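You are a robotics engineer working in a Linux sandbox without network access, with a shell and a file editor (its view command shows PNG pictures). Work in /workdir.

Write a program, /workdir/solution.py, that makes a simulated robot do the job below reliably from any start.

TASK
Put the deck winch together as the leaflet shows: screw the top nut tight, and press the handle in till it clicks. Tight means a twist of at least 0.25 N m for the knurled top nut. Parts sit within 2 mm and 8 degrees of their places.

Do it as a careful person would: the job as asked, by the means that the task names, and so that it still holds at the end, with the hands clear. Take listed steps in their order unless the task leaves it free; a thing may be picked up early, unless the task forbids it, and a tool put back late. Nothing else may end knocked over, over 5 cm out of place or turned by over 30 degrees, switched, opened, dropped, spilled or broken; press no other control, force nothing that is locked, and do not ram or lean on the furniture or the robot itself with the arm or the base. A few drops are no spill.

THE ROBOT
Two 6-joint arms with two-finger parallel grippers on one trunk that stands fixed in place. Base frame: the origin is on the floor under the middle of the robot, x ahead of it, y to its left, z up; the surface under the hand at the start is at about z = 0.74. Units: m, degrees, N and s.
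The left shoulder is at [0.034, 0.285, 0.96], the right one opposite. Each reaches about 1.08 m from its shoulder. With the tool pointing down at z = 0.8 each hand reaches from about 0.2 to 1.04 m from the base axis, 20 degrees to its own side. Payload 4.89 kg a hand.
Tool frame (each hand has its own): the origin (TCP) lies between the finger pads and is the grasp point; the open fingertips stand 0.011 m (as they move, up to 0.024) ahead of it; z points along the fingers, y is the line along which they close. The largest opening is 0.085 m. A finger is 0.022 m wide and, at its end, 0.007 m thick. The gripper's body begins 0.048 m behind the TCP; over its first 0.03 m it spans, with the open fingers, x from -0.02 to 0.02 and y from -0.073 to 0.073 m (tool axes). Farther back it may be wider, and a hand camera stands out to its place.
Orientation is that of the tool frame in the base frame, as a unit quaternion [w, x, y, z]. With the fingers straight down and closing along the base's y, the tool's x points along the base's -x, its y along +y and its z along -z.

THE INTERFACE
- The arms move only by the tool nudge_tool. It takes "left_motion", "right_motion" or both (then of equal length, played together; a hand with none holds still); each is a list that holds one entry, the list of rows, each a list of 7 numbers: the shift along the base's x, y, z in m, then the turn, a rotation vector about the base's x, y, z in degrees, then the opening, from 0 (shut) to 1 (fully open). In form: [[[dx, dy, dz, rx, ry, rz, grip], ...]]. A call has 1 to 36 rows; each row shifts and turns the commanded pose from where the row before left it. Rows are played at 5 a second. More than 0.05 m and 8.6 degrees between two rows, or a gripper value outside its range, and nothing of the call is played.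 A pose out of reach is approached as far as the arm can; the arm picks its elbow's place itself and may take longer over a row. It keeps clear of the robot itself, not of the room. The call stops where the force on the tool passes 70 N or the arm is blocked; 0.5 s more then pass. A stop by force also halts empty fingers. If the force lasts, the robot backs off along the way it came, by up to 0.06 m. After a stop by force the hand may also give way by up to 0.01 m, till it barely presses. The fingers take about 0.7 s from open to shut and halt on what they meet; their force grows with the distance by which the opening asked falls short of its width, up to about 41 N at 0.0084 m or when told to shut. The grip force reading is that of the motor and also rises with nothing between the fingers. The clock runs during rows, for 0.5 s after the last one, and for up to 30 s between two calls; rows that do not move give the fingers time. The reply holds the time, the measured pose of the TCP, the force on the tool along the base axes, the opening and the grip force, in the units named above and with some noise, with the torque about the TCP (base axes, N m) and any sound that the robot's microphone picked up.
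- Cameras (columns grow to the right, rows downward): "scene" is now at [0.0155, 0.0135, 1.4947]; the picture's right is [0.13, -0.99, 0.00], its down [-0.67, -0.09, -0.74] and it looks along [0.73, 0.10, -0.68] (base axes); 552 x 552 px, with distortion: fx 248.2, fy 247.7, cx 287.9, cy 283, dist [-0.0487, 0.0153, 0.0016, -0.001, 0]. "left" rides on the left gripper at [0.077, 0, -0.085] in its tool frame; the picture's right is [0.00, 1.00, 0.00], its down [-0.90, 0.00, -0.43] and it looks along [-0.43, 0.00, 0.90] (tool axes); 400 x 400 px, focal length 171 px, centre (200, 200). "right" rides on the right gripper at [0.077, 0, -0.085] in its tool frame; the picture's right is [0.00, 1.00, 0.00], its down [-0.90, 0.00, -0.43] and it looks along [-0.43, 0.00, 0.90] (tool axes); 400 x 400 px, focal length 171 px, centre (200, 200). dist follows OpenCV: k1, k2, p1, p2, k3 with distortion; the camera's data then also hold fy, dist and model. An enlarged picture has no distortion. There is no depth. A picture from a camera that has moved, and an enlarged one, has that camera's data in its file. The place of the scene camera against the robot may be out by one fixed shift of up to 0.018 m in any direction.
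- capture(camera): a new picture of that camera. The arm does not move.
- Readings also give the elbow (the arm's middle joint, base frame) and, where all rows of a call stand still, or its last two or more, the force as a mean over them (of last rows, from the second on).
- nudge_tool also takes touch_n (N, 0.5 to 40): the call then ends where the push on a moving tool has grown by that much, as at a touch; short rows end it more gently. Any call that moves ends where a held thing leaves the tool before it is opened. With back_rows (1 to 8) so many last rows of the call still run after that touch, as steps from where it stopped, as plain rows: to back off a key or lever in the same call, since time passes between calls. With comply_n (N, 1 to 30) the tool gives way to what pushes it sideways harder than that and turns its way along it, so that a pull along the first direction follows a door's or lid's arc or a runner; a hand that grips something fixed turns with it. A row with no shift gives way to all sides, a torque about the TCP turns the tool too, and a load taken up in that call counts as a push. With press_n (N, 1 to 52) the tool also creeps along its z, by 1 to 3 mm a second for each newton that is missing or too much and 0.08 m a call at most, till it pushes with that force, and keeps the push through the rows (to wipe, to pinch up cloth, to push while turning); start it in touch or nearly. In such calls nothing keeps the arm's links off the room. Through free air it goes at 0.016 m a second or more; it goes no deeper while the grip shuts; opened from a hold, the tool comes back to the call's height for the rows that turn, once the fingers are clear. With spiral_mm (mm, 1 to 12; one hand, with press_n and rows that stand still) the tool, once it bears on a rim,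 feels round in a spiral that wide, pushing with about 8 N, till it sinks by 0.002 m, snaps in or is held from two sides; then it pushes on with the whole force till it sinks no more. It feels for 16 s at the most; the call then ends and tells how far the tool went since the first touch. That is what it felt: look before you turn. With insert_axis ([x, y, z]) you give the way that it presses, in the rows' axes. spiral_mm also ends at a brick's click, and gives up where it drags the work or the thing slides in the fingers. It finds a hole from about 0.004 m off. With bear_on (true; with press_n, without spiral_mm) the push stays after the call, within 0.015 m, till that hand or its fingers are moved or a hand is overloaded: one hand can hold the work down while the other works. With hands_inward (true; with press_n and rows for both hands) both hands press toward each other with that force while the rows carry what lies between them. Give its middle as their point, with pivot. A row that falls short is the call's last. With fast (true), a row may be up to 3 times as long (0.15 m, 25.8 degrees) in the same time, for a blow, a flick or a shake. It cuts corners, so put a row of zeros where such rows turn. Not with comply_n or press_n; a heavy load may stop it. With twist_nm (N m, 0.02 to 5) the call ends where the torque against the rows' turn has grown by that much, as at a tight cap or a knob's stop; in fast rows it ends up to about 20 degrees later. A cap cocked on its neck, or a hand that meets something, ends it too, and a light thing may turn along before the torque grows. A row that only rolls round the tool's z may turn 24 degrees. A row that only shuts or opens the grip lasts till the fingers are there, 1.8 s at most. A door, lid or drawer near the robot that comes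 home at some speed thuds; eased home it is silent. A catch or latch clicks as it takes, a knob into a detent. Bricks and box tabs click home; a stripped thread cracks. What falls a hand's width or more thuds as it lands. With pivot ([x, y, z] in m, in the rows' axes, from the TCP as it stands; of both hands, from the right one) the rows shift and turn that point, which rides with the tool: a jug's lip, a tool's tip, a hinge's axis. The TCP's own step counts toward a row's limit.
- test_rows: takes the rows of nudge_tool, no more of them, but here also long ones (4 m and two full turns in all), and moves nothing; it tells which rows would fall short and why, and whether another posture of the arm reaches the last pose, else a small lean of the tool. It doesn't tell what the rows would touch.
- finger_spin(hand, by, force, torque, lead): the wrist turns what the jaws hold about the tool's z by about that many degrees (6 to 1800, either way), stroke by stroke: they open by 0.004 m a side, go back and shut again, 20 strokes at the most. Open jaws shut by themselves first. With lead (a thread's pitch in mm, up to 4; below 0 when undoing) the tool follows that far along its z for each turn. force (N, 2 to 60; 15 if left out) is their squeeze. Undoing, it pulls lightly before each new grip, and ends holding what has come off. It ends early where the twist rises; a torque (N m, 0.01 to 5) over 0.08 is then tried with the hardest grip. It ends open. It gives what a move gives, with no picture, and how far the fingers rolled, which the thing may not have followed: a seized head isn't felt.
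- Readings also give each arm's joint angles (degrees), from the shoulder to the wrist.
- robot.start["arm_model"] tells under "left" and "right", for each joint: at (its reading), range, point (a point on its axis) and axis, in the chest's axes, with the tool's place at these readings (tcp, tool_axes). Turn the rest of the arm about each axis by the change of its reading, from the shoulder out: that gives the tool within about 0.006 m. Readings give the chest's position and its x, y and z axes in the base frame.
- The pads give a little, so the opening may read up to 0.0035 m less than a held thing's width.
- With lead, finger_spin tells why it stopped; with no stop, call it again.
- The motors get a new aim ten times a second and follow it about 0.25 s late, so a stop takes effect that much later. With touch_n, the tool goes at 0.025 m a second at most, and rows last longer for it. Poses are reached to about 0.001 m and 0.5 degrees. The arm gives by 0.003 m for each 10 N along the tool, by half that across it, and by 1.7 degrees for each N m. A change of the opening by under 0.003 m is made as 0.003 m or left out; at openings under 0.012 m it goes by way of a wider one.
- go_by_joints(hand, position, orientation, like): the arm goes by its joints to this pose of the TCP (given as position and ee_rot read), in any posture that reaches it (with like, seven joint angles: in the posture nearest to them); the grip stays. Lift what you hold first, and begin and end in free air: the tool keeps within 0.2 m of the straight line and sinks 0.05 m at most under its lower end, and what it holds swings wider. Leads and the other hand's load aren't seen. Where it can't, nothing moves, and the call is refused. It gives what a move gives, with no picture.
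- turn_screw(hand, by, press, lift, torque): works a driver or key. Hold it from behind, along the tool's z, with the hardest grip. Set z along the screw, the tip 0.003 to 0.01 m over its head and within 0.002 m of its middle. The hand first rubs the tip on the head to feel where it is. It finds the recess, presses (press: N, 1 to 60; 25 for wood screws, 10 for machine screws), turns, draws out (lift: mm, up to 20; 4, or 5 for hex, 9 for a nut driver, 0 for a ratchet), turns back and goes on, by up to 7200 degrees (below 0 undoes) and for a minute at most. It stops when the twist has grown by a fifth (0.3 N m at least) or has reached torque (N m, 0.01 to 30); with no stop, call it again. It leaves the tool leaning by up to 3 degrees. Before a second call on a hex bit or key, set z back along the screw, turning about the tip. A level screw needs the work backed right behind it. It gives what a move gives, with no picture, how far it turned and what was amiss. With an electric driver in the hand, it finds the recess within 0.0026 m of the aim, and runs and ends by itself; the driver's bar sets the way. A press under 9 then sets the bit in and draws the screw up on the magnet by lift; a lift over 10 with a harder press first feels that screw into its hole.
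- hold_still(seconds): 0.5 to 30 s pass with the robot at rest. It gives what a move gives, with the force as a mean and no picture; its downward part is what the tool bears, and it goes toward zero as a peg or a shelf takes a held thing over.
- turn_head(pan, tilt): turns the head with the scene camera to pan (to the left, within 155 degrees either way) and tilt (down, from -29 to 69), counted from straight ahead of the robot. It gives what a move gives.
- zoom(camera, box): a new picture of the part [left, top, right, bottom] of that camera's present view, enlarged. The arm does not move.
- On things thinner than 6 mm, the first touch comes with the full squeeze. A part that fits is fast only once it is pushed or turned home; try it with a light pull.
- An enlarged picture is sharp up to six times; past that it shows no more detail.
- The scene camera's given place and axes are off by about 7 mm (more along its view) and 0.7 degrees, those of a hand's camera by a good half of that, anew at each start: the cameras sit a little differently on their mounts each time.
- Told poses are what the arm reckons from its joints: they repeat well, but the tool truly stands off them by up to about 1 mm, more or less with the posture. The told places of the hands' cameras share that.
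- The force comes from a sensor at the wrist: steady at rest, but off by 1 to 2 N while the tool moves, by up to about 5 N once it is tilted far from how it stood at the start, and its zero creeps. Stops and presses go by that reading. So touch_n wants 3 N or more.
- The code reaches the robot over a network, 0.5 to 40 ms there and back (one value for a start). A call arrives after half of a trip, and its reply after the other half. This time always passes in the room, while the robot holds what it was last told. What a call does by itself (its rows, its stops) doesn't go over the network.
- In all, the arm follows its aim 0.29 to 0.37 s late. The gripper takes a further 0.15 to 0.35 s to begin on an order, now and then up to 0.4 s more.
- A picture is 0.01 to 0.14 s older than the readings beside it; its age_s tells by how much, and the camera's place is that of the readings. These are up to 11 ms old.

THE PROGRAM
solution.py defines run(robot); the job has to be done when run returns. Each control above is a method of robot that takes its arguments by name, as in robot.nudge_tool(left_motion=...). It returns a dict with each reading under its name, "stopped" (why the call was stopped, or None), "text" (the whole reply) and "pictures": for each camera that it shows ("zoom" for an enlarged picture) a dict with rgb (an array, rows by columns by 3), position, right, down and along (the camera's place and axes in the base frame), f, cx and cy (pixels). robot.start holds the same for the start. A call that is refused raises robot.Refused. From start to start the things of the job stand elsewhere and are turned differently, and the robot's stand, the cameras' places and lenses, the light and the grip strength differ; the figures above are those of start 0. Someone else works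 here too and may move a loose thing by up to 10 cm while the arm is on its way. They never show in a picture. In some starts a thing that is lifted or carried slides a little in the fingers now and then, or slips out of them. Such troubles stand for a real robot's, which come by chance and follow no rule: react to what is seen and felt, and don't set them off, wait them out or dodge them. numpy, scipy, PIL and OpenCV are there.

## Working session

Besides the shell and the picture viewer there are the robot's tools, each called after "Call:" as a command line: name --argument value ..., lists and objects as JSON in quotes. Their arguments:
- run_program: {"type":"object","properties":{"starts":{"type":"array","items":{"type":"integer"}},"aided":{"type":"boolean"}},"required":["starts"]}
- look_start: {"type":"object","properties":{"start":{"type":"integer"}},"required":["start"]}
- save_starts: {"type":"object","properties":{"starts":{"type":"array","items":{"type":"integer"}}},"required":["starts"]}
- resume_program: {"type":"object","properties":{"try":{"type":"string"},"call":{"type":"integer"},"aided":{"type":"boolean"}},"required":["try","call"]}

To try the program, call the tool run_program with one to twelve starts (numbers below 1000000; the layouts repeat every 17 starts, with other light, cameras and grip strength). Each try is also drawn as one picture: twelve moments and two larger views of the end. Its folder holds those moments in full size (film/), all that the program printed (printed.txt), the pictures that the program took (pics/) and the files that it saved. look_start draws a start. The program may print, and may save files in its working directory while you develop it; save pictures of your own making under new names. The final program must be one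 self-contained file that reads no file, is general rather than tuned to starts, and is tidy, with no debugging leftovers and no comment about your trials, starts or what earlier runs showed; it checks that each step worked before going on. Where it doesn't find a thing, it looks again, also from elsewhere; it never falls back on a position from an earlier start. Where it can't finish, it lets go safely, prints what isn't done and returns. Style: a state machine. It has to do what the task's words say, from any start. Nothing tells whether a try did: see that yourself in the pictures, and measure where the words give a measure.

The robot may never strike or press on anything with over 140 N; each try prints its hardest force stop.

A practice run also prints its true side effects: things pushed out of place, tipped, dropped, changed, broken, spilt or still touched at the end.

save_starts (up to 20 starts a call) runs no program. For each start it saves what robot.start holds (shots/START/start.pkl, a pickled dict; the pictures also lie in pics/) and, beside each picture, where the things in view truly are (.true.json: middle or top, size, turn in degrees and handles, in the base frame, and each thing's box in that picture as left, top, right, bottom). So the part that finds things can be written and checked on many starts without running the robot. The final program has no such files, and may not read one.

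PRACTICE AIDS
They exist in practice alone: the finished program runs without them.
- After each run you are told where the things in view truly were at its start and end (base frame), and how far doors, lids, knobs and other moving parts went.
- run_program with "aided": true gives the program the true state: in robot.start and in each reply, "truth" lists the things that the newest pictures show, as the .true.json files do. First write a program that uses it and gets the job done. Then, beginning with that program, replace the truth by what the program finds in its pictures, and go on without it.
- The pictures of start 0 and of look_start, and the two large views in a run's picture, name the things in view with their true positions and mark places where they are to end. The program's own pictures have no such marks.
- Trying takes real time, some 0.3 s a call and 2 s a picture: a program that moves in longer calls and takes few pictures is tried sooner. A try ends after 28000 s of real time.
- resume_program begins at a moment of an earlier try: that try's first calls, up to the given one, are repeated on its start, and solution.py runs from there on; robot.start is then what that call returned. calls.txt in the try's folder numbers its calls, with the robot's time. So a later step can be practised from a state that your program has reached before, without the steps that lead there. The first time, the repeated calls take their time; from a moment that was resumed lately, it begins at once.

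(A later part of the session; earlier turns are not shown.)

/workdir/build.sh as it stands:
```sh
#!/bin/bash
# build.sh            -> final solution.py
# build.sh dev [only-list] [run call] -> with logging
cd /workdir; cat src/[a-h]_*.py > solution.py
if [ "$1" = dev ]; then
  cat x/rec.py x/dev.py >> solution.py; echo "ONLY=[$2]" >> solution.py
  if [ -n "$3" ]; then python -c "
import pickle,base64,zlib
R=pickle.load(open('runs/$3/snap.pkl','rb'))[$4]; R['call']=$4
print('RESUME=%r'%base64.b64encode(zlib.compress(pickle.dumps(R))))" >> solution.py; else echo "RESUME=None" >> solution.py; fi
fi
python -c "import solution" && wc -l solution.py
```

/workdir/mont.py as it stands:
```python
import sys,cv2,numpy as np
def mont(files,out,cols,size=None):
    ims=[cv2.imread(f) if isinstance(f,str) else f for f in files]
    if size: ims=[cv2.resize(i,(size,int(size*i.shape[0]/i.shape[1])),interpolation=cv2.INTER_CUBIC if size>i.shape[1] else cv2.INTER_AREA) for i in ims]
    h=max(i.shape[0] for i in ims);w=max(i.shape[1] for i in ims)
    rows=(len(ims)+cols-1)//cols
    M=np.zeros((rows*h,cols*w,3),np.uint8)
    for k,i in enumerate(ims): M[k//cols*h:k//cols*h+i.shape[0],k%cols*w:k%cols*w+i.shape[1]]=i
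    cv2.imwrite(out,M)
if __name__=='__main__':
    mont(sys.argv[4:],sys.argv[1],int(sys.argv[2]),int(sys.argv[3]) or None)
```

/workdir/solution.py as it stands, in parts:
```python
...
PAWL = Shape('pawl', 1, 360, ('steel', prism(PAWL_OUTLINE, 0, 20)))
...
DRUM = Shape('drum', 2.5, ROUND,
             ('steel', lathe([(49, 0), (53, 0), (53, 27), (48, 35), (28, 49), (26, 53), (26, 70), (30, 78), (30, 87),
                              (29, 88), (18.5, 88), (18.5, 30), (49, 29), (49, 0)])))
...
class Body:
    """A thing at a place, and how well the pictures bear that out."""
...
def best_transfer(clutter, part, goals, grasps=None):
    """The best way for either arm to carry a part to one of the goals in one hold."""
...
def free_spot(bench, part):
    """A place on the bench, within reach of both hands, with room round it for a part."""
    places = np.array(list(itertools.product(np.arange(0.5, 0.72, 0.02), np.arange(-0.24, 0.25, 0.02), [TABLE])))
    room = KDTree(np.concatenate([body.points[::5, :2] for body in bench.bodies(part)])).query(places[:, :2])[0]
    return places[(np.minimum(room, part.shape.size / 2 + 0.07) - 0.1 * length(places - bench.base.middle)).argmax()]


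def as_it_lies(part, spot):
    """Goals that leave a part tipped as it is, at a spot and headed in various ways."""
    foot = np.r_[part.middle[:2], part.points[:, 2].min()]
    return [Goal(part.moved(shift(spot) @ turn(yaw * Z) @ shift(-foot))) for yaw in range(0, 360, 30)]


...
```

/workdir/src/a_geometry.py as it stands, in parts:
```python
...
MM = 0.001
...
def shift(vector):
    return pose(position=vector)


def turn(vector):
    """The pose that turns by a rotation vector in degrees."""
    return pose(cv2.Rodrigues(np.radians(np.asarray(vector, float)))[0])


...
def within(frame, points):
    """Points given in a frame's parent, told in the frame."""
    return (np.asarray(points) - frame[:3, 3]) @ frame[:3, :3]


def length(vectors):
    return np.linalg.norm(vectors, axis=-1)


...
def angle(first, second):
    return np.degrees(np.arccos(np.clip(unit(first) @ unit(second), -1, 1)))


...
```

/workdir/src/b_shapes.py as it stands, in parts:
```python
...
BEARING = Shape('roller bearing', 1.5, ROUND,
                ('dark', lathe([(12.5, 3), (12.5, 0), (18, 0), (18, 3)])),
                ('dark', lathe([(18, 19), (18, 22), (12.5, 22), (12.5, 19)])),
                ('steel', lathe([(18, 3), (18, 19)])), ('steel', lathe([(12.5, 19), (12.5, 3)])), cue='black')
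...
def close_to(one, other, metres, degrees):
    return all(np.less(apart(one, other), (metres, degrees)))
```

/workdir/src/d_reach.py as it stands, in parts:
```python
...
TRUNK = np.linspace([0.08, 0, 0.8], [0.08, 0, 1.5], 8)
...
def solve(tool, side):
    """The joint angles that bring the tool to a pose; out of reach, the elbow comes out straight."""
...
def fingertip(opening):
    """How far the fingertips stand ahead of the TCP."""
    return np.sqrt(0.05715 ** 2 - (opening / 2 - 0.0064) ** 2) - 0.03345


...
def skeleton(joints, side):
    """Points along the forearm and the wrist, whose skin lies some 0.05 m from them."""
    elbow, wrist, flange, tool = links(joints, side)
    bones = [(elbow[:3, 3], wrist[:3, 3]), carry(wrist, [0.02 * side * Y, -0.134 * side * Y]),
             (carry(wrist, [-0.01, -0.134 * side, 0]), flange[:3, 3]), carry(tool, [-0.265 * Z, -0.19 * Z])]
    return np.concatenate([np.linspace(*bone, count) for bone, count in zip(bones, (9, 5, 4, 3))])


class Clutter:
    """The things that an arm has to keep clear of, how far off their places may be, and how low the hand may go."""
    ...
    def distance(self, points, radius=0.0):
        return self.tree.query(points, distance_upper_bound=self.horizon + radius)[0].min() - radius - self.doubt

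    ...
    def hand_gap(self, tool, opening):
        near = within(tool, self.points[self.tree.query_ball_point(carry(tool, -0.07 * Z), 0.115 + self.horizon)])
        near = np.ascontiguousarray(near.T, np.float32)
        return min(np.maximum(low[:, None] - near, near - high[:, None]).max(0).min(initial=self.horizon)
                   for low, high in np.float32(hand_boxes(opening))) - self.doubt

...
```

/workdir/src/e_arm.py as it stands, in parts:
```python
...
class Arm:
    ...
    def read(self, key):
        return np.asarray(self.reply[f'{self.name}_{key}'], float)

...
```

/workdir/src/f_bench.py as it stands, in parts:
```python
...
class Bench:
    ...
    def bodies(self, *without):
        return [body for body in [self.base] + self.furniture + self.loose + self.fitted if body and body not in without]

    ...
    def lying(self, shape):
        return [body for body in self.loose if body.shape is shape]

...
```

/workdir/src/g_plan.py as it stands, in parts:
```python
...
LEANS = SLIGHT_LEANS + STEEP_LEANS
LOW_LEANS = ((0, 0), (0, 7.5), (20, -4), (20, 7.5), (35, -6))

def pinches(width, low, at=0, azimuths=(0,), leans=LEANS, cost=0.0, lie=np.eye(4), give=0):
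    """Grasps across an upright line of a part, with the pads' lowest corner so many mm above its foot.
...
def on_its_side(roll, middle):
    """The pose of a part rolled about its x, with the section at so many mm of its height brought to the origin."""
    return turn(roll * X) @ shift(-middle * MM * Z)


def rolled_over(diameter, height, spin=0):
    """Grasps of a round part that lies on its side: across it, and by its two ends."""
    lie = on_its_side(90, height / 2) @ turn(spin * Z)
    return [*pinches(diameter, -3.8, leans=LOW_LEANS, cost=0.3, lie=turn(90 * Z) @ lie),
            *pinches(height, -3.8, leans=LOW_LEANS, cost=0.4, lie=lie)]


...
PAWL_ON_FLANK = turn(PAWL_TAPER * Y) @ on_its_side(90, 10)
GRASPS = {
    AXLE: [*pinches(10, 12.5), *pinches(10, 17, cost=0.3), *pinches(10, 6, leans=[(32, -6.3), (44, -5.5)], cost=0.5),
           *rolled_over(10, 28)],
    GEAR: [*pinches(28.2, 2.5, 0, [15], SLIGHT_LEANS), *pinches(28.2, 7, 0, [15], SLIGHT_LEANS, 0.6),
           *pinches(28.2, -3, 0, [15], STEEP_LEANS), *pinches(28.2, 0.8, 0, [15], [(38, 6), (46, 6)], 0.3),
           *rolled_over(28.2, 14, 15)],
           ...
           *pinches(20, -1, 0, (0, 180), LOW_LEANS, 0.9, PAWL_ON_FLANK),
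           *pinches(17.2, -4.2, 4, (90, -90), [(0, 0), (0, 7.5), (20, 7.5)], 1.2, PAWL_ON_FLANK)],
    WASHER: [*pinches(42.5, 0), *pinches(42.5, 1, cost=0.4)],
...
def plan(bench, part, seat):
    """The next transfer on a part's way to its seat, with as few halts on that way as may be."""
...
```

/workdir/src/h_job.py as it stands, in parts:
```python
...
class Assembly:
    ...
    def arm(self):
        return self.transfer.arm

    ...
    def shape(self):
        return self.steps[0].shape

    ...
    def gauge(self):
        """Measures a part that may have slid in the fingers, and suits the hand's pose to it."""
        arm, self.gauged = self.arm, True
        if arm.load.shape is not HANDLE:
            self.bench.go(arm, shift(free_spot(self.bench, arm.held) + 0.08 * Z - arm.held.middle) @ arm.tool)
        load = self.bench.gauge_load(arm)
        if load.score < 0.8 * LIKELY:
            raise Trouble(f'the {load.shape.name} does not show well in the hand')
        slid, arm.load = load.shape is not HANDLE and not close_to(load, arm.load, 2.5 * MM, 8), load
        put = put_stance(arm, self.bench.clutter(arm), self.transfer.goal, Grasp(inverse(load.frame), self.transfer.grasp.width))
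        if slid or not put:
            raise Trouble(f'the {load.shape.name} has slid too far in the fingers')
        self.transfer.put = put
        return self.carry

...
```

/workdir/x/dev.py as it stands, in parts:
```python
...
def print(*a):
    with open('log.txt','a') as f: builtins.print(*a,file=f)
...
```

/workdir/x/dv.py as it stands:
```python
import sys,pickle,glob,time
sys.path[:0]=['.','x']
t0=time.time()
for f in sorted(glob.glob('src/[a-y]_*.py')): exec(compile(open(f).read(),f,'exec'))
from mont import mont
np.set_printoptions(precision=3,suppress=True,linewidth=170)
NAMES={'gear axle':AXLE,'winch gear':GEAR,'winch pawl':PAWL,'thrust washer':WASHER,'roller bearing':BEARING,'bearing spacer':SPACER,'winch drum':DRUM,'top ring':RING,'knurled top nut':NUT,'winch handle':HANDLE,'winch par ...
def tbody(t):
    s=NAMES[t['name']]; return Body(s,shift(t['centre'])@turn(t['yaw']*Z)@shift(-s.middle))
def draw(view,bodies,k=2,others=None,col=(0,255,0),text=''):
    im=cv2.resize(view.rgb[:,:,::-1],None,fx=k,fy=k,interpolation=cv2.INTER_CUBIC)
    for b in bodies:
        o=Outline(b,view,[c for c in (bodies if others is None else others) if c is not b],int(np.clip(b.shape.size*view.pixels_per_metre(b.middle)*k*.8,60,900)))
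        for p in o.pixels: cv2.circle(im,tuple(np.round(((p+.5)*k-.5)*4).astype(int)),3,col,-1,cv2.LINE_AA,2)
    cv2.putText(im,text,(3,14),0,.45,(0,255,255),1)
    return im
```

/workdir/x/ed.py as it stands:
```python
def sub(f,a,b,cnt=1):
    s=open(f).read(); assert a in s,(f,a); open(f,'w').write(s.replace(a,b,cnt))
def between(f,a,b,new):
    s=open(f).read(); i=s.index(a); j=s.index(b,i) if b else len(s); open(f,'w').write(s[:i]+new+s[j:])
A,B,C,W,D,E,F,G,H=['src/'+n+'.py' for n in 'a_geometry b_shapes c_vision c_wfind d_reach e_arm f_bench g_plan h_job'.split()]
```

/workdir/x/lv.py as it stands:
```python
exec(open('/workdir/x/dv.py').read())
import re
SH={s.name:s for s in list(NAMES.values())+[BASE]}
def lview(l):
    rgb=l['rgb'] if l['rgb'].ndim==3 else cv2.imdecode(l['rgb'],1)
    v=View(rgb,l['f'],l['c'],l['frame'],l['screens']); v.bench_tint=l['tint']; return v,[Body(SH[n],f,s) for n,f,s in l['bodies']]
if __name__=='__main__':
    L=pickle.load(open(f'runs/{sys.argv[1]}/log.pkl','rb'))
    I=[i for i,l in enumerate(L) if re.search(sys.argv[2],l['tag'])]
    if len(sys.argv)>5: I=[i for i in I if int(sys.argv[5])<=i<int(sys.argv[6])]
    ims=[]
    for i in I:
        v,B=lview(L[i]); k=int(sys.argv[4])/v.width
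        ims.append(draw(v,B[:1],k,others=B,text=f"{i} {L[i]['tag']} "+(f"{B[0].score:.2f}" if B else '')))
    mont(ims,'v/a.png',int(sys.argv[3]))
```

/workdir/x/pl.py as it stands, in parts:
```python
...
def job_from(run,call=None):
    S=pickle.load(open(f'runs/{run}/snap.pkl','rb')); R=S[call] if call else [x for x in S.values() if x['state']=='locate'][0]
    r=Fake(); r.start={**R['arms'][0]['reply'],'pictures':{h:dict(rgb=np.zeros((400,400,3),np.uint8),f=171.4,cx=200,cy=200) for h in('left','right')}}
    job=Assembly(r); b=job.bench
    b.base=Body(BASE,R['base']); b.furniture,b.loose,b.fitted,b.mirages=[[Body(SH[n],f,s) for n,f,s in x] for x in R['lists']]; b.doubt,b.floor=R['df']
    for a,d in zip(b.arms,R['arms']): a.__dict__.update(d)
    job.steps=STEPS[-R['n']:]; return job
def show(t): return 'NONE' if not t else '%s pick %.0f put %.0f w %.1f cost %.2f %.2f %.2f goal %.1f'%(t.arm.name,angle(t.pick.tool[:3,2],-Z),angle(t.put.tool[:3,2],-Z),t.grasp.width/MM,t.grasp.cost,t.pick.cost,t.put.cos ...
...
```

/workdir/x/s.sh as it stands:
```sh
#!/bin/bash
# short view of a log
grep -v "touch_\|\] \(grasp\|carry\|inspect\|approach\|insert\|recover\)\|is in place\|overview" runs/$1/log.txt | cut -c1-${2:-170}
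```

```bash
cd /workdir; cat runs/022_start20/log.txt | cut -c1-190 | grep -v known | head -50; ./build.sh dev; cp solution.py keep/v022dev.py; cat src/[a-h]_*.py > keep/v022.py; echo "LIMIT=3600" >> solution.py
```

```text
[261 t694 r571 c1] search thrust washer
   trace thrust washer 0.71 [740.   49.7 849. ] yaw -2 tilt 10 err [ 0.  -0.3  0. ] tt 9
[265 t704 r581 c3] locate thrust washer
   study thrust washer 0.80 [739.7  49.9 848.5] yaw -139 tilt 11 err [-0.3 -0.1 -0.5] tt 9
[269 t715 r594 c8] approach thrust washer
   plan right pick lean 27 put lean 38 w 42.5 cost 0.87 0.02 0.14 goal 0.0 
[273 t733 r608 c9] grasp thrust washer
   274 touch_=6 [ 0.26  0.07 -1.16  0.07 -0.11 -0.08] F [0.2 0.1 0.8] M [-0.08  0.08  0.05] w 58.8 0.2 
[275 t739 r612 c9] insert thrust washer
   276 touch_=4 [ 2.4   2.52 56.91 -6.26  7.43  0.02] F [ 0.1 -0.7  1.4] M [-0.14  0.06  0.03] w 41.6 47.1 ['stopped in row 3 (right hand): TOUCH']
   277 press_=9 spiral=2 [ 1.99  1.81  0.48 -4.77  5.91 -2.96] F [-2.8  5.5  8.1] M [0.2  0.01 0.14] w 41.6 47.9 ['the right tool went since the first touch: [-0.0002, -0.0006, -0.002]']
   278 touch_=4 [ 1.99  1.61  0.38 -4.41  5.58 -2.02] F [-0.5  0.5  1.1] M [-0.07  0.02  0.05] w 41.6 46.9 ['stopped in row 5 (right hand): TOUCH']
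[280 t767 r646 c9] inspect thrust washer
   sits True 0.84 [ 0.   -0.    0.02  1.69 -0.1   1.56] err [ 0.1 -0.4  0.5] tt 0
The thrust washer is in place.
[281 t767 r647 c9] finish 
The winch is together, its nut is tight and its handle has clicked in.
2037 solution.py
```

Call:
run_program --starts '[102,103,104,105,106,107]'

```text
start 102: the program ran to its end; ended at 1402 s after 500 calls; force stops 0; side effects: none; picture: runs/023_start102/film.png
truly, at the start (base frame, m): gear axle middle [0.672, 0.081, 0.754], turned 74.0 degrees; winch gear middle [0.614, 0.266, 0.747], turned -126.0 degrees; winch pawl middle [0.665, 0.044, 0.75], turned 99.0 degrees; roller bearing middle [0.726, -0.145, 0.751], turned 110.0 degrees; gear axle middle [0.685, -0.032, 0.754], turned -62.0 degrees; winch gear middle [0.803, 0.405, 0.747], turned -32.0 degrees; winch pawl middle [0.79, -0.22, 0.75], turned -3.0 degrees; roller bearing middle [0.999, 0.055, 0.751], turned 39.0 degrees; thrust washer middle [0.858, 0.267, 0.763], turned -90.0 degrees; bearing spacer middle [0.76, -0.261, 0.746], turned -3.0 degrees; winch drum middle [0.581, -0.243, 0.784], turned 33.0 degrees; top ring middle [0.855, 0.175, 0.765], turned -90.0 degrees; knurled top nut middle [0.796, 0.086, 0.755], turned -40.0 degrees; winch handle middle [0.89, -0.088, 0.757], turned 83.0 degrees; handle rest middle [0.875, -0.31, 0.754], turned -90.0 degrees
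truly, at the end (base frame, m): winch gear middle [0.79, -0.032, 0.781], turned -99.0 degrees; winch pawl middle [0.757, 0.004, 0.774], turned 90.0 degrees; roller bearing middle [0.79, 0.0, 0.84], turned 133.0 degrees; winch pawl middle [0.823, -0.004, 0.774], turned -90.0 degrees; roller bearing middle [0.79, 0.0, 0.806], turned 35.0 degrees; thrust washer middle [0.79, 0.0, 0.792], turned -137.0 degrees; bearing spacer middle [0.79, 0.0, 0.823], turned 3.0 degrees; winch drum middle [0.79, 0.0, 0.809], turned 57.0 degrees; top ring middle [0.79, 0.0, 0.857], turned -100.0 degrees; knurled top nut middle [0.79, 0.0, 0.867], turned 57.0 degrees; winch handle middle [0.79, -0.077, 0.908], turned -90.0 degrees; anchor down button middle [0.53, -0.746, 0.778], slid to -0.0 (shut 0.0, open 0.003)
truly, parts that move: anchor down button slides from 0 (shut) to 3 (open) mm: -0 at the start, -0 to -0 on the way, -0 at the end
left 0

start 103: the program ran to its end; ended at 1237 s after 442 calls; force stops 0; side effects: none; picture: runs/023_start103/film.png
truly, at the start (base frame, m): gear axle middle [0.635, -0.162, 0.754], turned -153.0 degrees; winch gear middle [0.519, -0.011, 0.747], turned -9.0 degrees; roller bearing middle [0.663, -0.272, 0.751], turned -155.0 degrees; gear axle middle [0.663, 0.246, 0.754], turned -42.0 degrees; winch gear middle [0.751, 0.309, 0.747], turned -70.0 degrees; winch pawl middle [0.858, -0.016, 0.75], turned -156.0 degrees; roller bearing middle [0.599, -0.115, 0.751], turned 89.0 degrees; thrust washer middle [0.858, 0.167, 0.763], turned -90.0 degrees; bearing spacer middle [1.008, -0.019, 0.746], turned 92.0 degrees; winch drum middle [0.625, -0.383, 0.784], turned 121.0 degrees; top ring middle [0.855,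 0.075, 0.765], turned -90.0 degrees; knurled top nut middle [0.687, 0.104, 0.746], turned -138.0 degrees; winch handle middle [0.855, -0.428, 0.797], turned -85.0 degrees; handle rest middle [0.855, -0.426, 0.754], turned -85.0 degrees; winch parts board middle [0.81, 0.115, 0.753], turned -90.0 degrees
truly, at the end (base frame, m): gear axle middle [0.79, -0.068, 0.778], turned 163.0 degrees; winch gear middle [0.79, -0.132, 0.781], turned 51.0 degrees; roller bearing middle [0.79, -0.1, 0.806], turned 177.0 degrees; gear axle middle [0.79, -0.132, 0.778], turned -4.0 degrees; winch pawl middle [0.823, -0.104, 0.774], turned -90.0 degrees; roller bearing middle [0.79, -0.1, 0.84], turned 87.0 degrees; thrust washer middle [0.79, -0.1, 0.792], turned -130.0 degrees; bearing spacer middle [0.79, -0.1, 0.823], turned 75.0 degrees; winch drum middle [0.79, -0.1, 0.809], turned 149.0 degrees; top ring middle [0.79, -0.1, 0.857], turned -100.0 degrees; knurled top nut middle [0.79, -0.1, 0.867], turned -84.0 degrees; winch handle middle [0.79, -0.177, 0.908], turned -90.0 degrees
truly, parts that move: anchor down button slides from 0 (shut) to 3 (open) mm: -0 at the start, -0 to -0 on the way, -0 at the end
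left 0

start 104: the program ran to its end; ended at 1135 s after 396 calls; force stops 0; side effects: none; picture: runs/023_start104/film.png
truly, at the start (base frame, m): gear axle middle [0.63, -0.009, 0.754], turned -99.0 degrees; winch gear middle [0.883, 0.059, 0.747], turned -122.0 degrees; winch pawl middle [0.643, -0.082, 0.75], turned 149.0 degrees; roller bearing middle [0.944, 0.014, 0.751], turned 18.0 degrees; gear axle middle [0.662, 0.382, 0.754], turned 44.0 degrees; winch gear middle [0.701, 0.474, 0.747], turned 148.0 degrees; roller bearing middle [0.559, -0.043, 0.751], turned -35.0 degrees; thrust washer middle [0.808, 0.267, 0.763], turned -90.0 degrees; bearing spacer middle [0.73, -0.174, 0.746], turned -32.0 degrees; winch drum middle [0.696, -0.287, 0.784], turned 92.0 degrees; top ring middle [0.805, 0.175, 0.765], turned -90.0 degrees; knurled top nut middle [0.606, 0.077, 0.746], turned -49.0 degrees; winch handle middle [0.804, -0.347, 0.797], turned -92.0 degrees; winch parts board middle [0.76, 0.215, 0.753], turned -90.0 degrees; handle rest middle [0.804, -0.345, 0.754], turned -92.0 degrees
truly, at the end (base frame, m): gear axle middle [0.74, 0.032, 0.778], turned -154.0 degrees; winch gear middle [0.74, -0.033, 0.781], turned -39.0 degrees; winch pawl middle [0.707, 0.004, 0.774], turned 90.0 degrees; gear axle middle [0.74, -0.032, 0.778], turned 110.0 degrees; winch gear middle [0.74, 0.032, 0.781], turned 51.0 degrees; roller bearing middle [0.74, 0.0, 0.806], turned -9.0 degrees; thrust washer middle [0.74, 0.0, 0.792], turned -129.0 degrees; bearing spacer middle [0.74, 0.0, 0.823], turned -30.0 degrees; winch drum middle [0.74, 0.0, 0.809], turned 100.0 degrees; top ring middle [0.74, 0.0, 0.857], turned -102.0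 degrees; knurled top nut middle [0.74, 0.0, 0.867], turned -3.0 degrees; winch handle middle [0.737, -0.077, 0.908], turned -92.0 degrees; anchor down button middle [0.48, -0.746, 0.778], slid to -0.0 (shut 0.0, open 0.003)
truly, parts that move: anchor down button slides from 0 (shut) to 3 (open) mm: -0 at the start, -0 to -0 on the way, -0 at the end
left 0

start 105: the program ran to its end; ended at 1144 s after 409 calls; force stops 0; side effects: none; picture: runs/023_start105/film.png
truly, at the start (base frame, m): gear axle middle [0.624, -0.043, 0.754], turned 134.0 degrees; winch gear middle [0.599, 0.459, 0.747], turned -155.0 degrees; winch pawl middle [0.821, 0.091, 0.75], turned 82.0 degrees; roller bearing middle [0.562, -0.01, 0.751], turned -163.0 degrees; gear axle middle [0.785, 0.413, 0.754], turned 30.0 degrees; winch gear middle [0.759, 0.462, 0.747], turned 59.0 degrees; winch pawl middle [0.633, -0.082, 0.75], turned -55.0 degrees; roller bearing middle [0.816, -0.051, 0.751], turned -161.0 degrees; thrust washer middle [0.778, 0.328, 0.763], turned -95.0 degrees; bearing spacer middle [0.968, 0.018, 0.746], turned 105.0 degrees; winch drum middle [0.615, -0.214, 0.784], turned -101.0 degrees; top ring middle [0.768, 0.237, 0.765], turned -95.0 degrees; knurled top nut middle [0.568, 0.16, 0.746], turned 179.0 degrees; winch handle middle [0.76, -0.249, 0.789], turned -94.0 degrees; winch parts board middle [0.726, 0.28, 0.753], turned -95.0 degrees; handle rest middle [0.774, -0.275, 0.754], turned -74.0 degrees
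truly, at the end (base frame, m): gear axle middle [0.74, 0.018, 0.778], turned -176.0 degrees; winch gear middle [0.741, 0.018, 0.781], turned -99.0 degrees; winch pawl middle [0.707, 0.054, 0.774], turned 90.0 degrees; roller bearing middle [0.74, 0.05, 0.84], turned -75.0 degrees; gear axle middle [0.74, 0.082, 0.778], turned -51.0 degrees; winch gear middle [0.74, 0.083, 0.781], turned -39.0 degrees; winch pawl middle [0.773, 0.046, 0.774], turned -89.0 degrees; roller bearing middle [0.74, 0.05, 0.806], turned -136.0 degrees; thrust washer middle [0.74, 0.05, 0.792], turned -142.0 degrees; bearing spacer middle [0.74, 0.05, 0.823], turned 123.0 degrees; winch drum middle [0.74, 0.05, 0.809], turned -76.0 degrees; top ring middle [0.741, 0.05, 0.857], turned -105.0 degrees; knurled top nut middle [0.74, 0.05, 0.867], turned -159.0 degrees; winch handle middle [0.741, -0.027, 0.908], turned -89.0 degrees; anchor down button middle [0.48, -0.696, 0.778], slid to -0.0 (shut 0.0, open 0.003)
truly, parts that move: anchor down button slides from 0 (shut) to 3 (open) mm: -0 at the start, -0 to -0 on the way, -0 at the end
left 0

start 106: the program ran to its end; ended at 1160 s after 408 calls; force stops 0; side effects: none; picture: runs/023_start106/film.png
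truly, at the start (base frame, m): winch gear middle [0.681, 0.133, 0.747], turned 78.0 degrees; winch pawl middle [0.653, 0.022, 0.75], turned 69.0 degrees; roller bearing middle [0.748, -0.084, 0.751], turned -160.0 degrees; gear axle middle [0.61, 0.187, 0.754], turned -148.0 degrees; winch gear middle [0.623, 0.248, 0.747], turned -79.0 degrees; winch pawl middle [0.657, -0.23, 0.75], turned 39.0 degrees; roller bearing middle [1.037, 0.032, 0.751], turned -71.0 degrees; thrust washer middle [0.908, 0.267, 0.763], turned -90.0 degrees; bearing spacer middle [0.804, -0.331, 0.746], turned -100.0 degrees; winch drum middle [0.808, -0.22, 0.784], turned -93.0 degrees; top ring middle [0.905, 0.175, 0.765], turned -90.0 degrees; knurled top nut middle [0.809, 0.081, 0.757], turned -60.0 degrees; winch handle middle [0.925, -0.312, 0.797], turned -90.0 degrees; winch parts board middle [0.86, 0.215, 0.753], turned -90.0 degrees
truly, at the end (base frame, m): winch gear middle [0.84, 0.032, 0.781], turned 21.0 degrees; winch pawl middle [0.807, 0.004, 0.774], turned 90.0 degrees; roller bearing middle [0.84, 0.0, 0.84], turned -167.0 degrees; winch gear middle [0.84, -0.032, 0.781], turned -38.0 degrees; winch pawl middle [0.873, -0.004, 0.774], turned -90.0 degrees; roller bearing middle [0.84, 0.0, 0.806], turned -81.0 degrees; thrust washer middle [0.84, 0.0, 0.792], turned -141.0 degrees; bearing spacer middle [0.84, 0.0, 0.823], turned -83.0 degrees; winch drum middle [0.84, 0.0, 0.809], turned -77.0 degrees; top ring middle [0.84, 0.0, 0.857], turned -103.0 degrees; knurled top nut middle [0.84, 0.0, 0.867], turned 19.0 degrees; winch handle middle [0.84, -0.077, 0.908], turned -90.0 degrees
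truly, parts that move: anchor down button slides from 0 (shut) to 3 (open) mm: -0 at the start, -0 to -0 on the way, -0 at the end
left 0

start 107: the program ran to its end; ended at 901 s after 341 calls; force stops 0; side effects: none; picture: runs/023_start107/film.png
truly, at the start (base frame, m): gear axle middle [0.656, 0.058, 0.754], turned -93.0 degrees; winch gear middle [0.836, 0.522, 0.747], turned -167.0 degrees; winch pawl middle [0.726, 0.027, 0.75], turned -169.0 degrees; roller bearing middle [0.846, -0.132, 0.751], turned 140.0 degrees; winch gear middle [0.81, 0.444, 0.747], turned 158.0 degrees; roller bearing middle [0.789, -0.056, 0.751], turned 8.0 degrees; thrust washer middle [0.885, 0.328, 0.763], turned -84.0 degrees; bearing spacer middle [0.992, 0.053, 0.746], turned 174.0 degrees; winch drum middle [0.687, -0.214, 0.784], turned 95.0 degrees; top ring middle [0.892, 0.236, 0.765], turned -84.0 degrees; knurled top nut middle [0.687, 0.232, 0.746], turned 69.0 degrees; winch handle middle [0.878, -0.369, 0.756], turned 97.0 degrees
truly, at the end (base frame, m): winch gear middle [0.985, 0.501, 0.754], turned -97.0 degrees; roller bearing middle [0.846, -0.132, 0.751], turned 140.0 degrees; winch gear middle [0.84, 0.082, 0.781], turned 81.0 degrees; winch pawl middle [0.782, -0.298, 0.75], turned 140.0 degrees; roller bearing middle [0.789, -0.056, 0.751], turned 8.0 degrees; thrust washer middle [0.885, 0.328, 0.763], turned -84.0 degrees; bearing spacer middle [0.992, 0.053, 0.746], turned 174.0 degrees; winch drum middle [0.687, -0.214, 0.784], turned 95.0 degrees; top ring middle [0.892, 0.236, 0.765], turned -84.0 degrees; knurled top nut middle [0.687, 0.232, 0.746], turned 69.0 degrees; winch handle middle [0.878, -0.369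, 0.756], turned 97.0 degrees; anchor down button middle [0.58, -0.696, 0.778], slid to -0.0 (shut 0.0, open 0.003)
truly, parts that move: anchor down button slides from 0 (shut) to 3 (open) mm: -0 at the start, -0 to -0 on the way, -0 at the end
left 11
```

```bash
cd /workdir; x/s.sh 023_start107 190 | head -70; grep -c DROP runs/023*/log.txt; grep "Setback" runs/023_start10[2-6]/log.txt | cut -c1-150
```

```text
[0 t0 r0 c1] find_base gear axle
[5 t7 r9 c2] calibrate gear axle
   cal True 42 [840.2  50.3 740. ] 0.09 [-2.94 -0.17 -0.65  0.41] [ 2.27 -0.01 -2.2   0.41]
   survey ['0.84', '0.36', '0.83', '0.60']
[37 t87 r79 c7] search gear axle
   known parts board 0.85 [842.8 271.  753. ] yaw -84 tilt 0 
   known leaflet 0.84 [1097.9 -206.4  872.5] yaw -86 tilt 0 
   known leaflet 0.83 [1041.5  410.9  872.5] yaw 90 tilt 0 
   known handle rest 0.88 [ 920.2 -308.4  754. ] yaw -94 tilt 0 
   known drum 0.81 [ 686.8 -213.7  784. ] yaw 10 tilt 0 
   known handle 0.95 [ 877.3 -369.2  754.7] yaw 97 tilt 94 
   known bearing spacer 1.12 [992.3  53.8 746. ] yaw 5 tilt 0 
   known top nut 1.00 [687.9 232.8 746. ] yaw -1 tilt 0 
   known gear 1.08 [810.2 444.9 747. ] yaw 16 tilt 0 
   known gear 1.08 [835.8 522.6 747. ] yaw 22 tilt 0 
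   known top ring 1.07 [892.2 236.4 765. ] yaw 3 tilt 0 
   known roller bearing 0.92 [ 846.1 -131.8  751. ] yaw -1 tilt 0 
   known roller bearing 0.92 [789.8 -55.6 751. ] yaw 1 tilt 0 
   known thrust washer 1.11 [884.7 328.2 768.5] yaw -3 tilt 0 
   known gear axle 1.04 [736.4 -13.9 754. ] yaw 15 tilt 0 
   known pawl 1.01 [ 782.6 -298.2  750. ] yaw 139 tilt 0 
   known pawl 1.03 [725.6  27.7 750. ] yaw -169 tilt 0 
   known gear axle 1.08 [655.6  58.1 754. ] yaw 2 tilt 0 
[92 t247 r300 c60] locate gear axle
   study gear axle 0.94 [736.2 -13.9 754. ] yaw -154 tilt 0 
   plan left pick lean 0 put lean 0 w 10.0 cost 0.17 0.01 0.42 goal 0.0 
   load True 0.75 [-0.16  0.17 -0.12 -0.67  0.18  0.02] nominal 
   sits True 0.81 [-0.    0.    0.59 -1.41  0.67  4.6 ] 
[112 t299 r351 c62] locate gear axle
   study gear axle 0.89 [655.9  57.9 754. ] yaw 72 tilt 0 
   plan right pick lean 10 put lean 10 w 10.0 cost 0.17 0.00 0.43 goal 0.0 
   load True 0.89 [ 0.18  0.24  0.13 -0.32  0.72  0.02] nominal 
   sits True 0.84 [ 0.    0.    0.7  -0.9  -2.01 -4.03] 
[132 t348 r402 c65] locate gear
   study gear 0.96 [810.2 444.9 747. ] yaw 17 tilt 0 
   plan left pick lean 0 put lean 0 w 28.2 cost 0.17 0.02 0.13 goal 0.0 
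   load True 0.89 [-0.19 -0.07 -0.15 -0.13 -1.    0.55] nominal 
   sits True 0.70 [ 0.   -0.   -0.93 -0.55 -3.07  0.85] 
[152 t400 r460 c67] locate gear
   study gear 0.98 [835.8 522.6 747. ] yaw 22 tilt 0 
   plan left pick lean 0 put lean 0 w 28.2 cost 0.17 0.02 0.20 goal 0.0 
   DROP 163 stopped in row 8 (left hand): the held t [0.8609, 0.383, 0.86] [0.4606, -0.4741, 1.1277] 0.0161 0.0164
Setback: the gear slipped out of the hand.
[163 t430 r491 c69] search gear
   study gear 0.79 [852.4 445.8 754. ] yaw 151 tilt 90 
   known gear 0.79 [852.4 445.8 754. ] yaw 151 tilt 90 
[171 t448 r513 c73] locate gear
   study gear 0.76 [852.4 445.5 754.1] yaw 152 tilt 90 
   plan left pick lean 35 put lean 55 w 28.2 cost 1.08 0.31 0.58 goal 0.0 
Setback: the fingers did not close on the gear.
[182 t473 r536 c74] locate gear
   study gear 0.82 [859.6 460.4 754. ] yaw -65 tilt 90 
   plan left pick lean 35 put lean 55 w 28.2 cost 1.08 0.09 0.58 goal 0.0 
Setback: the fingers did not close on the gear.
[193 t501 r563 c77] locate gear
   study gear 0.69 [876.  468.7 754.1] yaw 110 tilt 90 
   plan left pick lean 35 put lean 55 w 28.2 cost 1.08 0.17 1.08 goal 0.0 
Setback: the fingers did not close on the gear.
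[204 t532 r597 c81] locate gear
   study gear 0.87 [882.6 471.2 754.1] yaw 88 tilt 90 
   plan left pick lean 35 put lean 55 w 28.2 cost 1.08 0.40 0.49 goal 0.0 
   DROP 213 stopped in row 4 (left hand): the held t [0.8651, 0.4716, 0.7748] [0.4605, -0.4741, 1.1278] 0.0127 0.0164
   213  [ 0.63  0.33 -0.86 -0.11  0.37 -0.11] F [-1.3  1.1  1.9] M [-0.07  0.09 -0.06] w 12.7 0.0 ['stopped in row 4 (left hand): the held thing left the tool']
Setback: the fingers did not close on the gear.
[215 t561 r625 c83] locate gear
   study gear 0.83 [907.6 474.  754. ] yaw 133 tilt 90 
   plan left pick lean 35 put lean 55 w 28.2 cost 1.08 0.46 0.80 goal 0.0 
   DROP 225 stopped in row 3 (left hand): the held t [0.8945, 0.4597, 0.7792] [0.4606, -0.474, 1.1278] 0.0161 0.0164
   225  [ 0.12 -1.03  3.71  0.26 -0.27  0.2 ] F [-1.3  1.   2.5] M [-0.18  0.02 -0.07] w 16.1 0.4 ['stopped in row 3 (left hand): the held thing left the tool']
Setback: the fingers did not close on the gear.
runs/023_start102/log.txt:2
runs/023_start103/log.txt:0
runs/023_start104/log.txt:0
runs/023_start105/log.txt:1
runs/023_start106/log.txt:0
runs/023_start107/log.txt:7
runs/023_start102/log.txt:Setback: the pawl has slid too far in the fingers.
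runs/023_start102/log.txt:Setback: the pawl slipped out of the hand.
runs/023_start102/log.txt:Setback: the pawl slipped out of the hand.
runs/023_start103/log.txt:Setback: the gear does not show in its seat.
runs/023_start103/log.txt:Setback: the roller bearing has slid too far in the fingers.
runs/023_start103/log.txt:Setback: the top nut has slid too far in the fingers.
runs/023_start105/log.txt:Setback: the roller bearing slipped out of the hand.
runs/023_start105/log.txt:Setback: the roller bearing does not show in its seat.
runs/023_start106/log.txt:Setback: the fingers met something on the way to the roller bearing.
```

View /workdir/runs/023_start107/film.png

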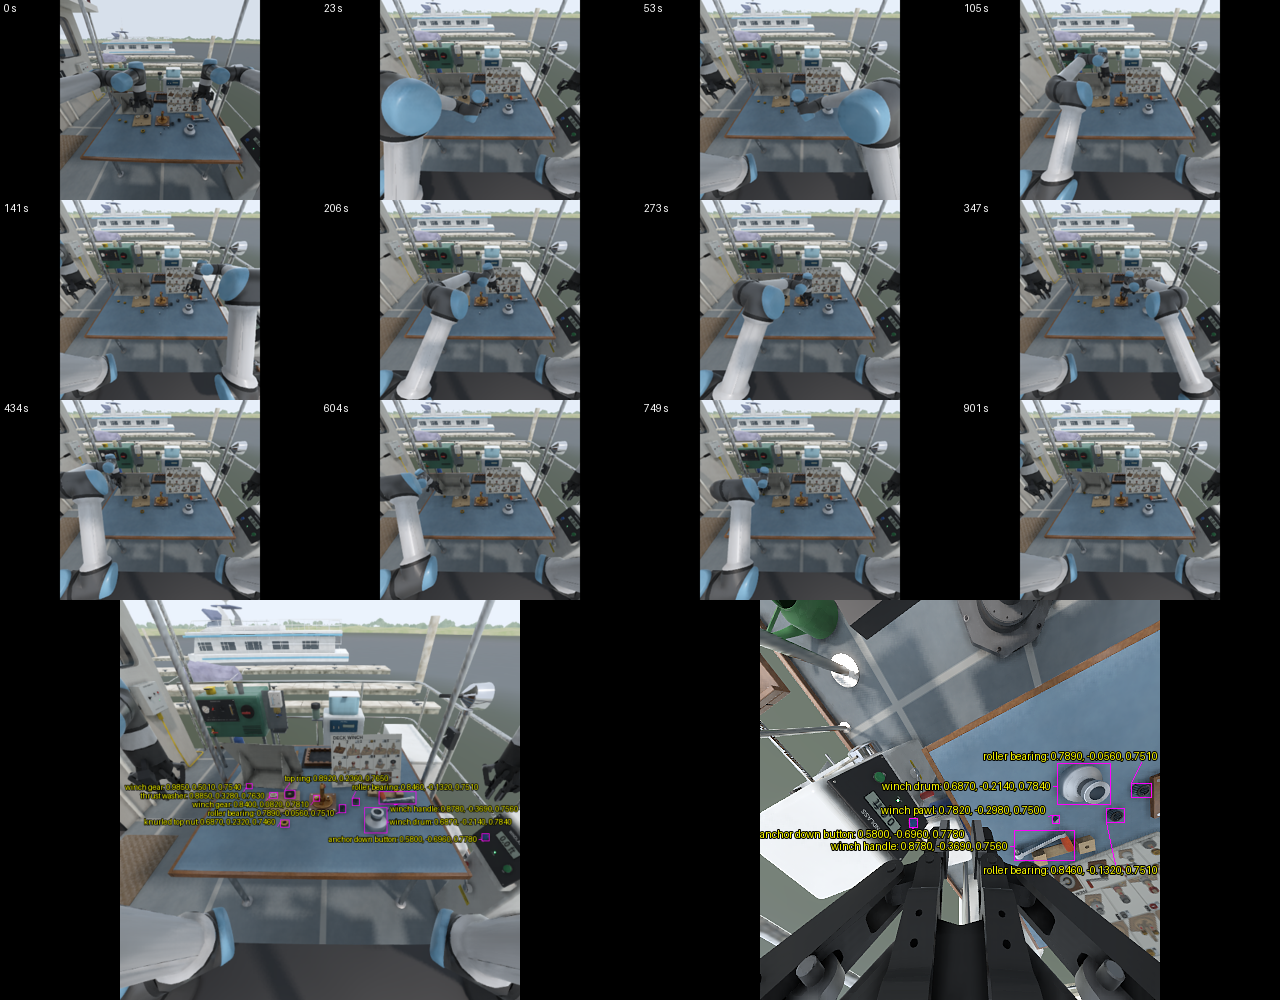

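```bash
cd /workdir && python - <<'E'
exec(open('x/ed.py').read())
sub(G,'''    lie = on_its_side(90, height / 2) @ turn(spin * Z)
    return [*pinches(diameter, -3.8, leans=LOW_LEANS, cost=0.3, lie=turn(90 * Z) @ lie),
            *pinches(height, -3.8, leans=LOW_LEANS, cost=0.4, lie=lie)]
''','''    lie, low = on_its_side(90, height / 2) @ turn(spin * Z), max(1.2 - diameter / 2, -12.5)
    return [*pinches(diameter, low, leans=LOW_LEANS, cost=0.3, lie=turn(90 * Z) @ lie),
            *pinches(height, low, leans=LOW_LEANS, cost=0.4, lie=lie),
            *pinches(diameter, -diameter / 5, leans=LOW_LEANS[:2], cost=0.8, lie=turn(90 * Z) @ lie),
            *pinches(height, -1, leans=LOW_LEANS[:2], cost=0.8, lie=lie)]
''')
E
cat > x/gq.py <<'E'
exec(open('/workdir/x/dv.py').read())
# contact of each grasp: length of the contact patch with the pad shrunk by a margin
for s,GG in GRASPS.items():
    P=np.r_[s.points,s.edge_points]; seen=set(); print(s.name,len(GG))
    for g in GG:
        p=within(g.frame,P)/MM; tip=fingertip(g.width)/MM; out=[]
        for m in 0,1.5,-3:
            q=p[(abs(p[:,0])<11-m)&(p[:,2]<tip-m)&(p[:,2]>tip-38)]
            if not len(q): out.append((0,0)); continue
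            c=q[q[:,1]>q[:,1].max()-.15][:,[0,2]]
            out.append((round(float(np.ptp(q[:,1])),1),round(float(length(np.ptp(c,axis=0))))))
        key=(round(g.width/MM,1),round(g.cost,2),round(angle(g.frame[:3,2],-Z)))
        weak=out[1][0]<out[2][0]-.3 or out[1][1]<4
        if key[:2] not in seen and weak: seen.add(key[:2]); print('   ',key,out)
E
python x/gq.py; sed -n '/slid too far/,+0p' runs/023_start10[23]/log.txt; grep -B4 "slid too far\|does not show\|met something" runs/023_start10[2-6]/log.txt | cut -d- -f2- | cut -c1-170
```

```text
gear axle 62
    (10.0, 1.08, 55) [(10.0, 5), (10.0, 3), (10.0, 11)]
    (28.0, 1.18, 90) [(25.8, 1), (0, 0), (28.0, 7)]
gear 56
pawl 342
    (17.2, 1.8, 32) [(17.7, 4), (17.5, 0), (17.7, 10)]
    (17.0, 2.15, 55) [(17.2, 6), (17.2, 3), (17.2, 11)]
    (14.0, 1.45, 3) [(13.6, 14), (13.0, 12), (13.9, 17)]
    (14.0, 1.37, 0) [(13.8, 14), (13.0, 13), (13.9, 17)]
    (14.0, 2.35, 55) [(13.9, 14), (13.4, 11), (13.9, 18)]
    (14.0, 2.2, 46) [(13.9, 3), (13.9, 1), (13.9, 9)]
    (20.0, 1.08, 90) [(0, 0), (0, 0), (20.0, 16)]
    (20.0, 1.68, 90) [(0, 0), (0, 0), (20.0, 13)]
    (20.0, 1.37, 90) [(20.0, 6), (0, 0), (20.0, 18)]
    (17.2, 1.78, 110) [(17.7, 12), (16.3, 6), (17.7, 18)]
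thrust washer 34
    (42.5, 1.15, 55) [(42.4, 5), (42.3, 3), (42.4, 8)]
    (42.5, 1.0, 46) [(42.4, 5), (42.3, 3), (42.4, 8)]
    (42.5, 0.87, 38) [(42.4, 6), (42.4, 3), (42.4, 8)]
    (42.5, 0.7, 30) [(42.4, 5), (42.4, 3), (42.4, 8)]
    (42.5, 0.43, 20) [(42.4, 5), (42.4, 3), (42.4, 8)]
    (42.5, 1.55, 55) [(42.4, 3), (42.1, 1), (42.4, 8)]
    (42.5, 1.4, 46) [(42.4, 3), (42.1, 1), (42.4, 8)]
    (42.5, 1.27, 38) [(42.4, 3), (42.3, 2), (42.4, 8)]
    (42.5, 1.1, 30) [(42.4, 4), (42.3, 2), (42.4, 8)]
    (42.5, 0.83, 20) [(42.4, 4), (42.1, 1), (42.4, 7)]
roller bearing 58
bearing spacer 41
drum 18
    (61.8, 1.0, 46) [(59.6, 1), (59.1, 0), (67.7, 0)]
    (60.6, 1.15, 55) [(58.3, 0), (56.2, 4), (67.7, 0)]
    (58.2, 1.27, 62) [(56.2, 4), (55.1, 2), (65.2, 0)]
    (56.5, 0.5, 90) [(53.9, 2), (52.6, 2), (59.9, 3)]
top ring 17
    (58.0, 1.0, 46) [(58.0, 7), (58.0, 3), (58.0, 11)]
top nut 58
handle 460
    (12.0, 1.46, 90) [(12.0, 37), (12.0, 31), (78.2, 5)]
Setback: the pawl has slid too far in the fingers.
Setback: the roller bearing has slid too far in the fingers.
Setback: the top nut has slid too far in the fingers.
[187 t483 r557 c71] carry pawl
   load False 0.79 [ 1.18  0.3   0.86  0.24 -1.5   0.37] nominal 
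[190 t495 r572 c72] gauge pawl
   gauged 0.78 [-0.03  0.3   2.48  0.79 -0.64  1.09] 
runs/023_start102/log.txt:Setback: the pawl has slid too far in the fingers.
-
   150 touch_=4 [-0.4  -0.16  6.06  0.08  0.19  0.04] F [-0.2 -0.6 -0.4] M [0.08 0.01 0.02] w 27.9 37.8 
   151 touch_=4 [-0.4   0.04  0.06 -0.08  0.17  0.04] F [-0.3 -1.1  0.8] M [ 0.11 -0.04  0.02] w 27.9 38.5 ['stopped in row 11 (left hand): TOUCH']
[153 t414 r427 c52] inspect gear
   sits False 0.44 [ 0.    0.   -0.16  1.05 -4.64  2.27] 
runs/023_start103/log.txt:Setback: the gear does not show in its seat.
-
[246 t658 r698 c69] carry roller bearing
   load False 0.80 [ 1.07 -0.24  0.74  0.02 -1.15 -0.04] nominal 
[248 t662 r705 c69] gauge roller bearing
   gauged 0.96 [-0.12 -0.24  3.29 -0.03 -0.78 -5.14] 
runs/023_start103/log.txt:Setback: the roller bearing has slid too far in the fingers.
-
[368 t980 r1071 c83] carry top nut
   load False 0.91 [ 1.42 -0.23  1.04  0.11  0.88 -0.  ] nominal 
[370 t984 r1077 c83] gauge top nut
   gauged 0.96 [ 0.15 -0.25  2.86  0.44 -0.53 -0.82] 
runs/023_start103/log.txt:Setback: the top nut has slid too far in the fingers.
-
   295 touch_=4 [-0.28  0.21  5.5  -0.19 -0.17 -0.23] F [ 0.4 -0.1 -0.8] M [0.01 0.05 0.  ] w 34.8 37.3 
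   296 touch_=4 [ 0.32  0.41 -0.2  -0.19 -0.17 -0.23] F [0.9 0.7 0.9] M [-0.09  0.1   0.  ] w 34.8 37.3 ['stopped in row 10 (right hand): TOUCH']
[298 t784 r892 c82] inspect roller bearing
   sits False 0.80 [ 0.   -0.    2.26 -0.08  0.43 17.12] 
runs/023_start105/log.txt:Setback: the roller bearing does not show in its seat.
-
[237 t634 r701 c73] approach roller bearing
   plan left pick lean 38 put lean 38 w 36.0 cost 0.87 0.50 0.03 goal 0.0 
[241 t651 r716 c74] grasp roller bearing
   242 touch_=6 [-0.09 -0.29  7.45  0.23 -0.3  -0.09] F [0.9 2.  0.7] M [-0.19  0.13 -0.2 ] w 52.9 0.1 ['stopped in row 14 (left hand): TOUCH']
runs/023_start106/log.txt:Setback: the fingers met something on the way to the roller bearing.
```

```bash
cd /workdir && python - <<'E'
exec(open('x/ed.py').read())
sub(G,"LOW_LEANS = ((0, 0), (0, 7.5), (20, -4), (20, 7.5), (35, -6))","LOW_LEANS = ((0, 0), (0, 7.5), (20, 7.5), (35, 7))\nRIGHTING_LEANS = ((20, -4), (35, -6))")
sub(G,"    return [*pinches(diameter, low, leans=LOW_LEANS, cost=0.3,","    return [*pinches(diameter, low, leans=LOW_LEANS + RIGHTING_LEANS, cost=0.3,")
sub(G,"(90, -90), [(0, 0), (0, 7.5), (20, 7.5)], 1.2, PAWL_ON_FLANK)","(90, -90), LOW_LEANS[:3], 1.2, PAWL_ON_FLANK)")
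sub(H,"close_to(load, arm.load, 2.5 * MM, 8)","close_to(load, arm.load, 5 * MM, 8)")
E
python x/gq.py | grep -B9 -A0 "thrust"; sed -n '/^\[237/,/is in place/p' runs/023_start106/log.txt | cut -c1-170 | head -20
cat > /tmp/t.py <<'E'
exec(open('/workdir/x/pl.py').read())
S=pickle.load(open('runs/023_start106/snap.pkl','rb')); print([k for k in S if 225<k<260])
job=job_from('023_start106',[k for k in S if k>241][0]); b=job.bench; p=b.lying(BEARING)[0]; print(p.middle)
t=plan(b,p,job.seat); print(show(t))
tool=shift(7*MM*Z)@t.pick.tool
for x in b.bodies(p):
    c=Clutter([x],TRUNK); g=c.hand_gap(tool,t.pick.opening); a=c.distance(skeleton(solve(tool,1),1),.05)
    if min(g,a)<.029: print(x.shape.name,g,a)
print(solve(tool,1))
E
python /tmp/t.py
```

```text
gear 56
pawl 334
    (17.2, 1.8, 32) [(17.7, 4), (17.5, 0), (17.7, 10)]
    (17.0, 2.15, 55) [(17.2, 6), (17.2, 3), (17.2, 11)]
    (14.0, 1.45, 3) [(13.6, 14), (13.0, 12), (13.9, 17)]
    (14.0, 1.37, 0) [(13.8, 14), (13.0, 13), (13.9, 17)]
    (14.0, 2.35, 55) [(13.9, 14), (13.4, 11), (13.9, 18)]
    (14.0, 2.2, 46) [(13.9, 3), (13.9, 1), (13.9, 9)]
    (17.2, 1.78, 110) [(17.7, 12), (16.3, 6), (17.7, 18)]
thrust washer 34
[237 t634 r701 c73] approach roller bearing
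   plan left pick lean 38 put lean 38 w 36.0 cost 0.87 0.50 0.03 goal 0.0 
[241 t651 r716 c74] grasp roller bearing
   242 touch_=6 [-0.09 -0.29  7.45  0.23 -0.3  -0.09] F [0.9 2.  0.7] M [-0.19  0.13 -0.2 ] w 52.9 0.1 ['stopped in row 14 (left hand): TOUCH']
Setback: the fingers met something on the way to the roller bearing.
[242 t654 r719 c74] recover roller bearing
[243 t656 r721 c74] locate roller bearing
   study roller bearing 0.63 [1055.4   81.5  751. ] yaw 70 tilt 0 
[247 t663 r730 c75] approach roller bearing
   plan left pick lean 46 put lean 46 w 36.0 cost 1.00 0.29 0.04 goal 0.0 
[250 t668 r735 c76] grasp roller bearing
   251 touch_=6 [ 0.6  -0.24 -0.19 -0.05 -0.    0.2 ] F [ 1.4  2.5 -0.1] M [-0.2   0.14 -0.27] w 52.9 0.0 
[253 t676 r744 c76] carry roller bearing
   load True 0.93 [ 0.14  0.22  0.1   0.1   0.3  -0.08] nominal 
[255 t680 r751 c76] insert roller bearing
   256 touch_=4 [ 0.12 -0.19 81.    0.01 -0.11  0.05] F [ 1.4  2.4 -0.4] M [-0.17  0.15 -0.27] w 35.5 39.5 
   257 touch_=4 [ 0.22  0.01 76.    0.01 -0.11  0.05] F [ 1.   2.3 -0.4] M [-0.18  0.11 -0.23] w 35.5 39.8 
   258 touch_=4 [ 0.13  0.01  6.27  0.01 -0.11  0.05] F [ 1.5  2.6 -0.4] M [-0.2   0.17 -0.27] w 35.5 39.6 
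   259 touch_=4 [ 0.03  0.21  0.17  0.07 -0.11  0.2 ] F [1.6 2.9 0.5] M [-0.2   0.2  -0.31] w 35.5 39.9 ['stopped in row 11 (left hand): TOUCH']
[261 t698 r775 c76] inspect roller bearing
[232, 243]
[1.038 0.031 0.751]
left pick 38 put 38 w 36.0 cost 0.87 0.50 0.03 goal 0.0
base 0.017007865 inf
parts board 0.025383318 inf
leaflet 0.02196132 inf
[ 13.313  85.634  16.954 140.38   85.697  -5.527]
```

```bash
cd /workdir && cat > x/chaos2.py <<'E'

# lays parts on their side on purpose
LIMIT=4800; LAID=set(); _plan=plan
def plan(bench,part,seat):
    k=14-len(JOB[0].steps); s=part.shape
    rng=np.random.default_rng([k,7,int(bench.arms[0].mount[0,3]*1e7)%9973])
    if k in LAY and k not in LAID:
        LAID.add(k)
        if rng.random()<LAY[k]:
            clutter={arm:bench.clutter(arm,part) for arm in bench.arms}
            att=PAWL_ON_FLANK if s is PAWL else turn(111*X) if s is DRUM else turn(90*X)@turn(15*Z)
            goals=as_it_lies(Body(s,att),free_spot(bench,part))
            for g in goals: g.cost=1+3*rng.random()
            if t:=best_transfer(clutter,part,goals): print('   CHAOS lay',s.name); return t
    return _plan(bench,part,seat)
E
./build.sh dev && cat x/chaos.py x/chaos2.py >> solution.py && echo "CHAOS={5:1,1:.5};FLIP=.6;LAY={0:.5,2:1,3:.5,4:.7,7:.8,8:.8,10:.3,12:.5}" >> solution.py && python -c "import solution"
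```

```text
2040 solution.py
```

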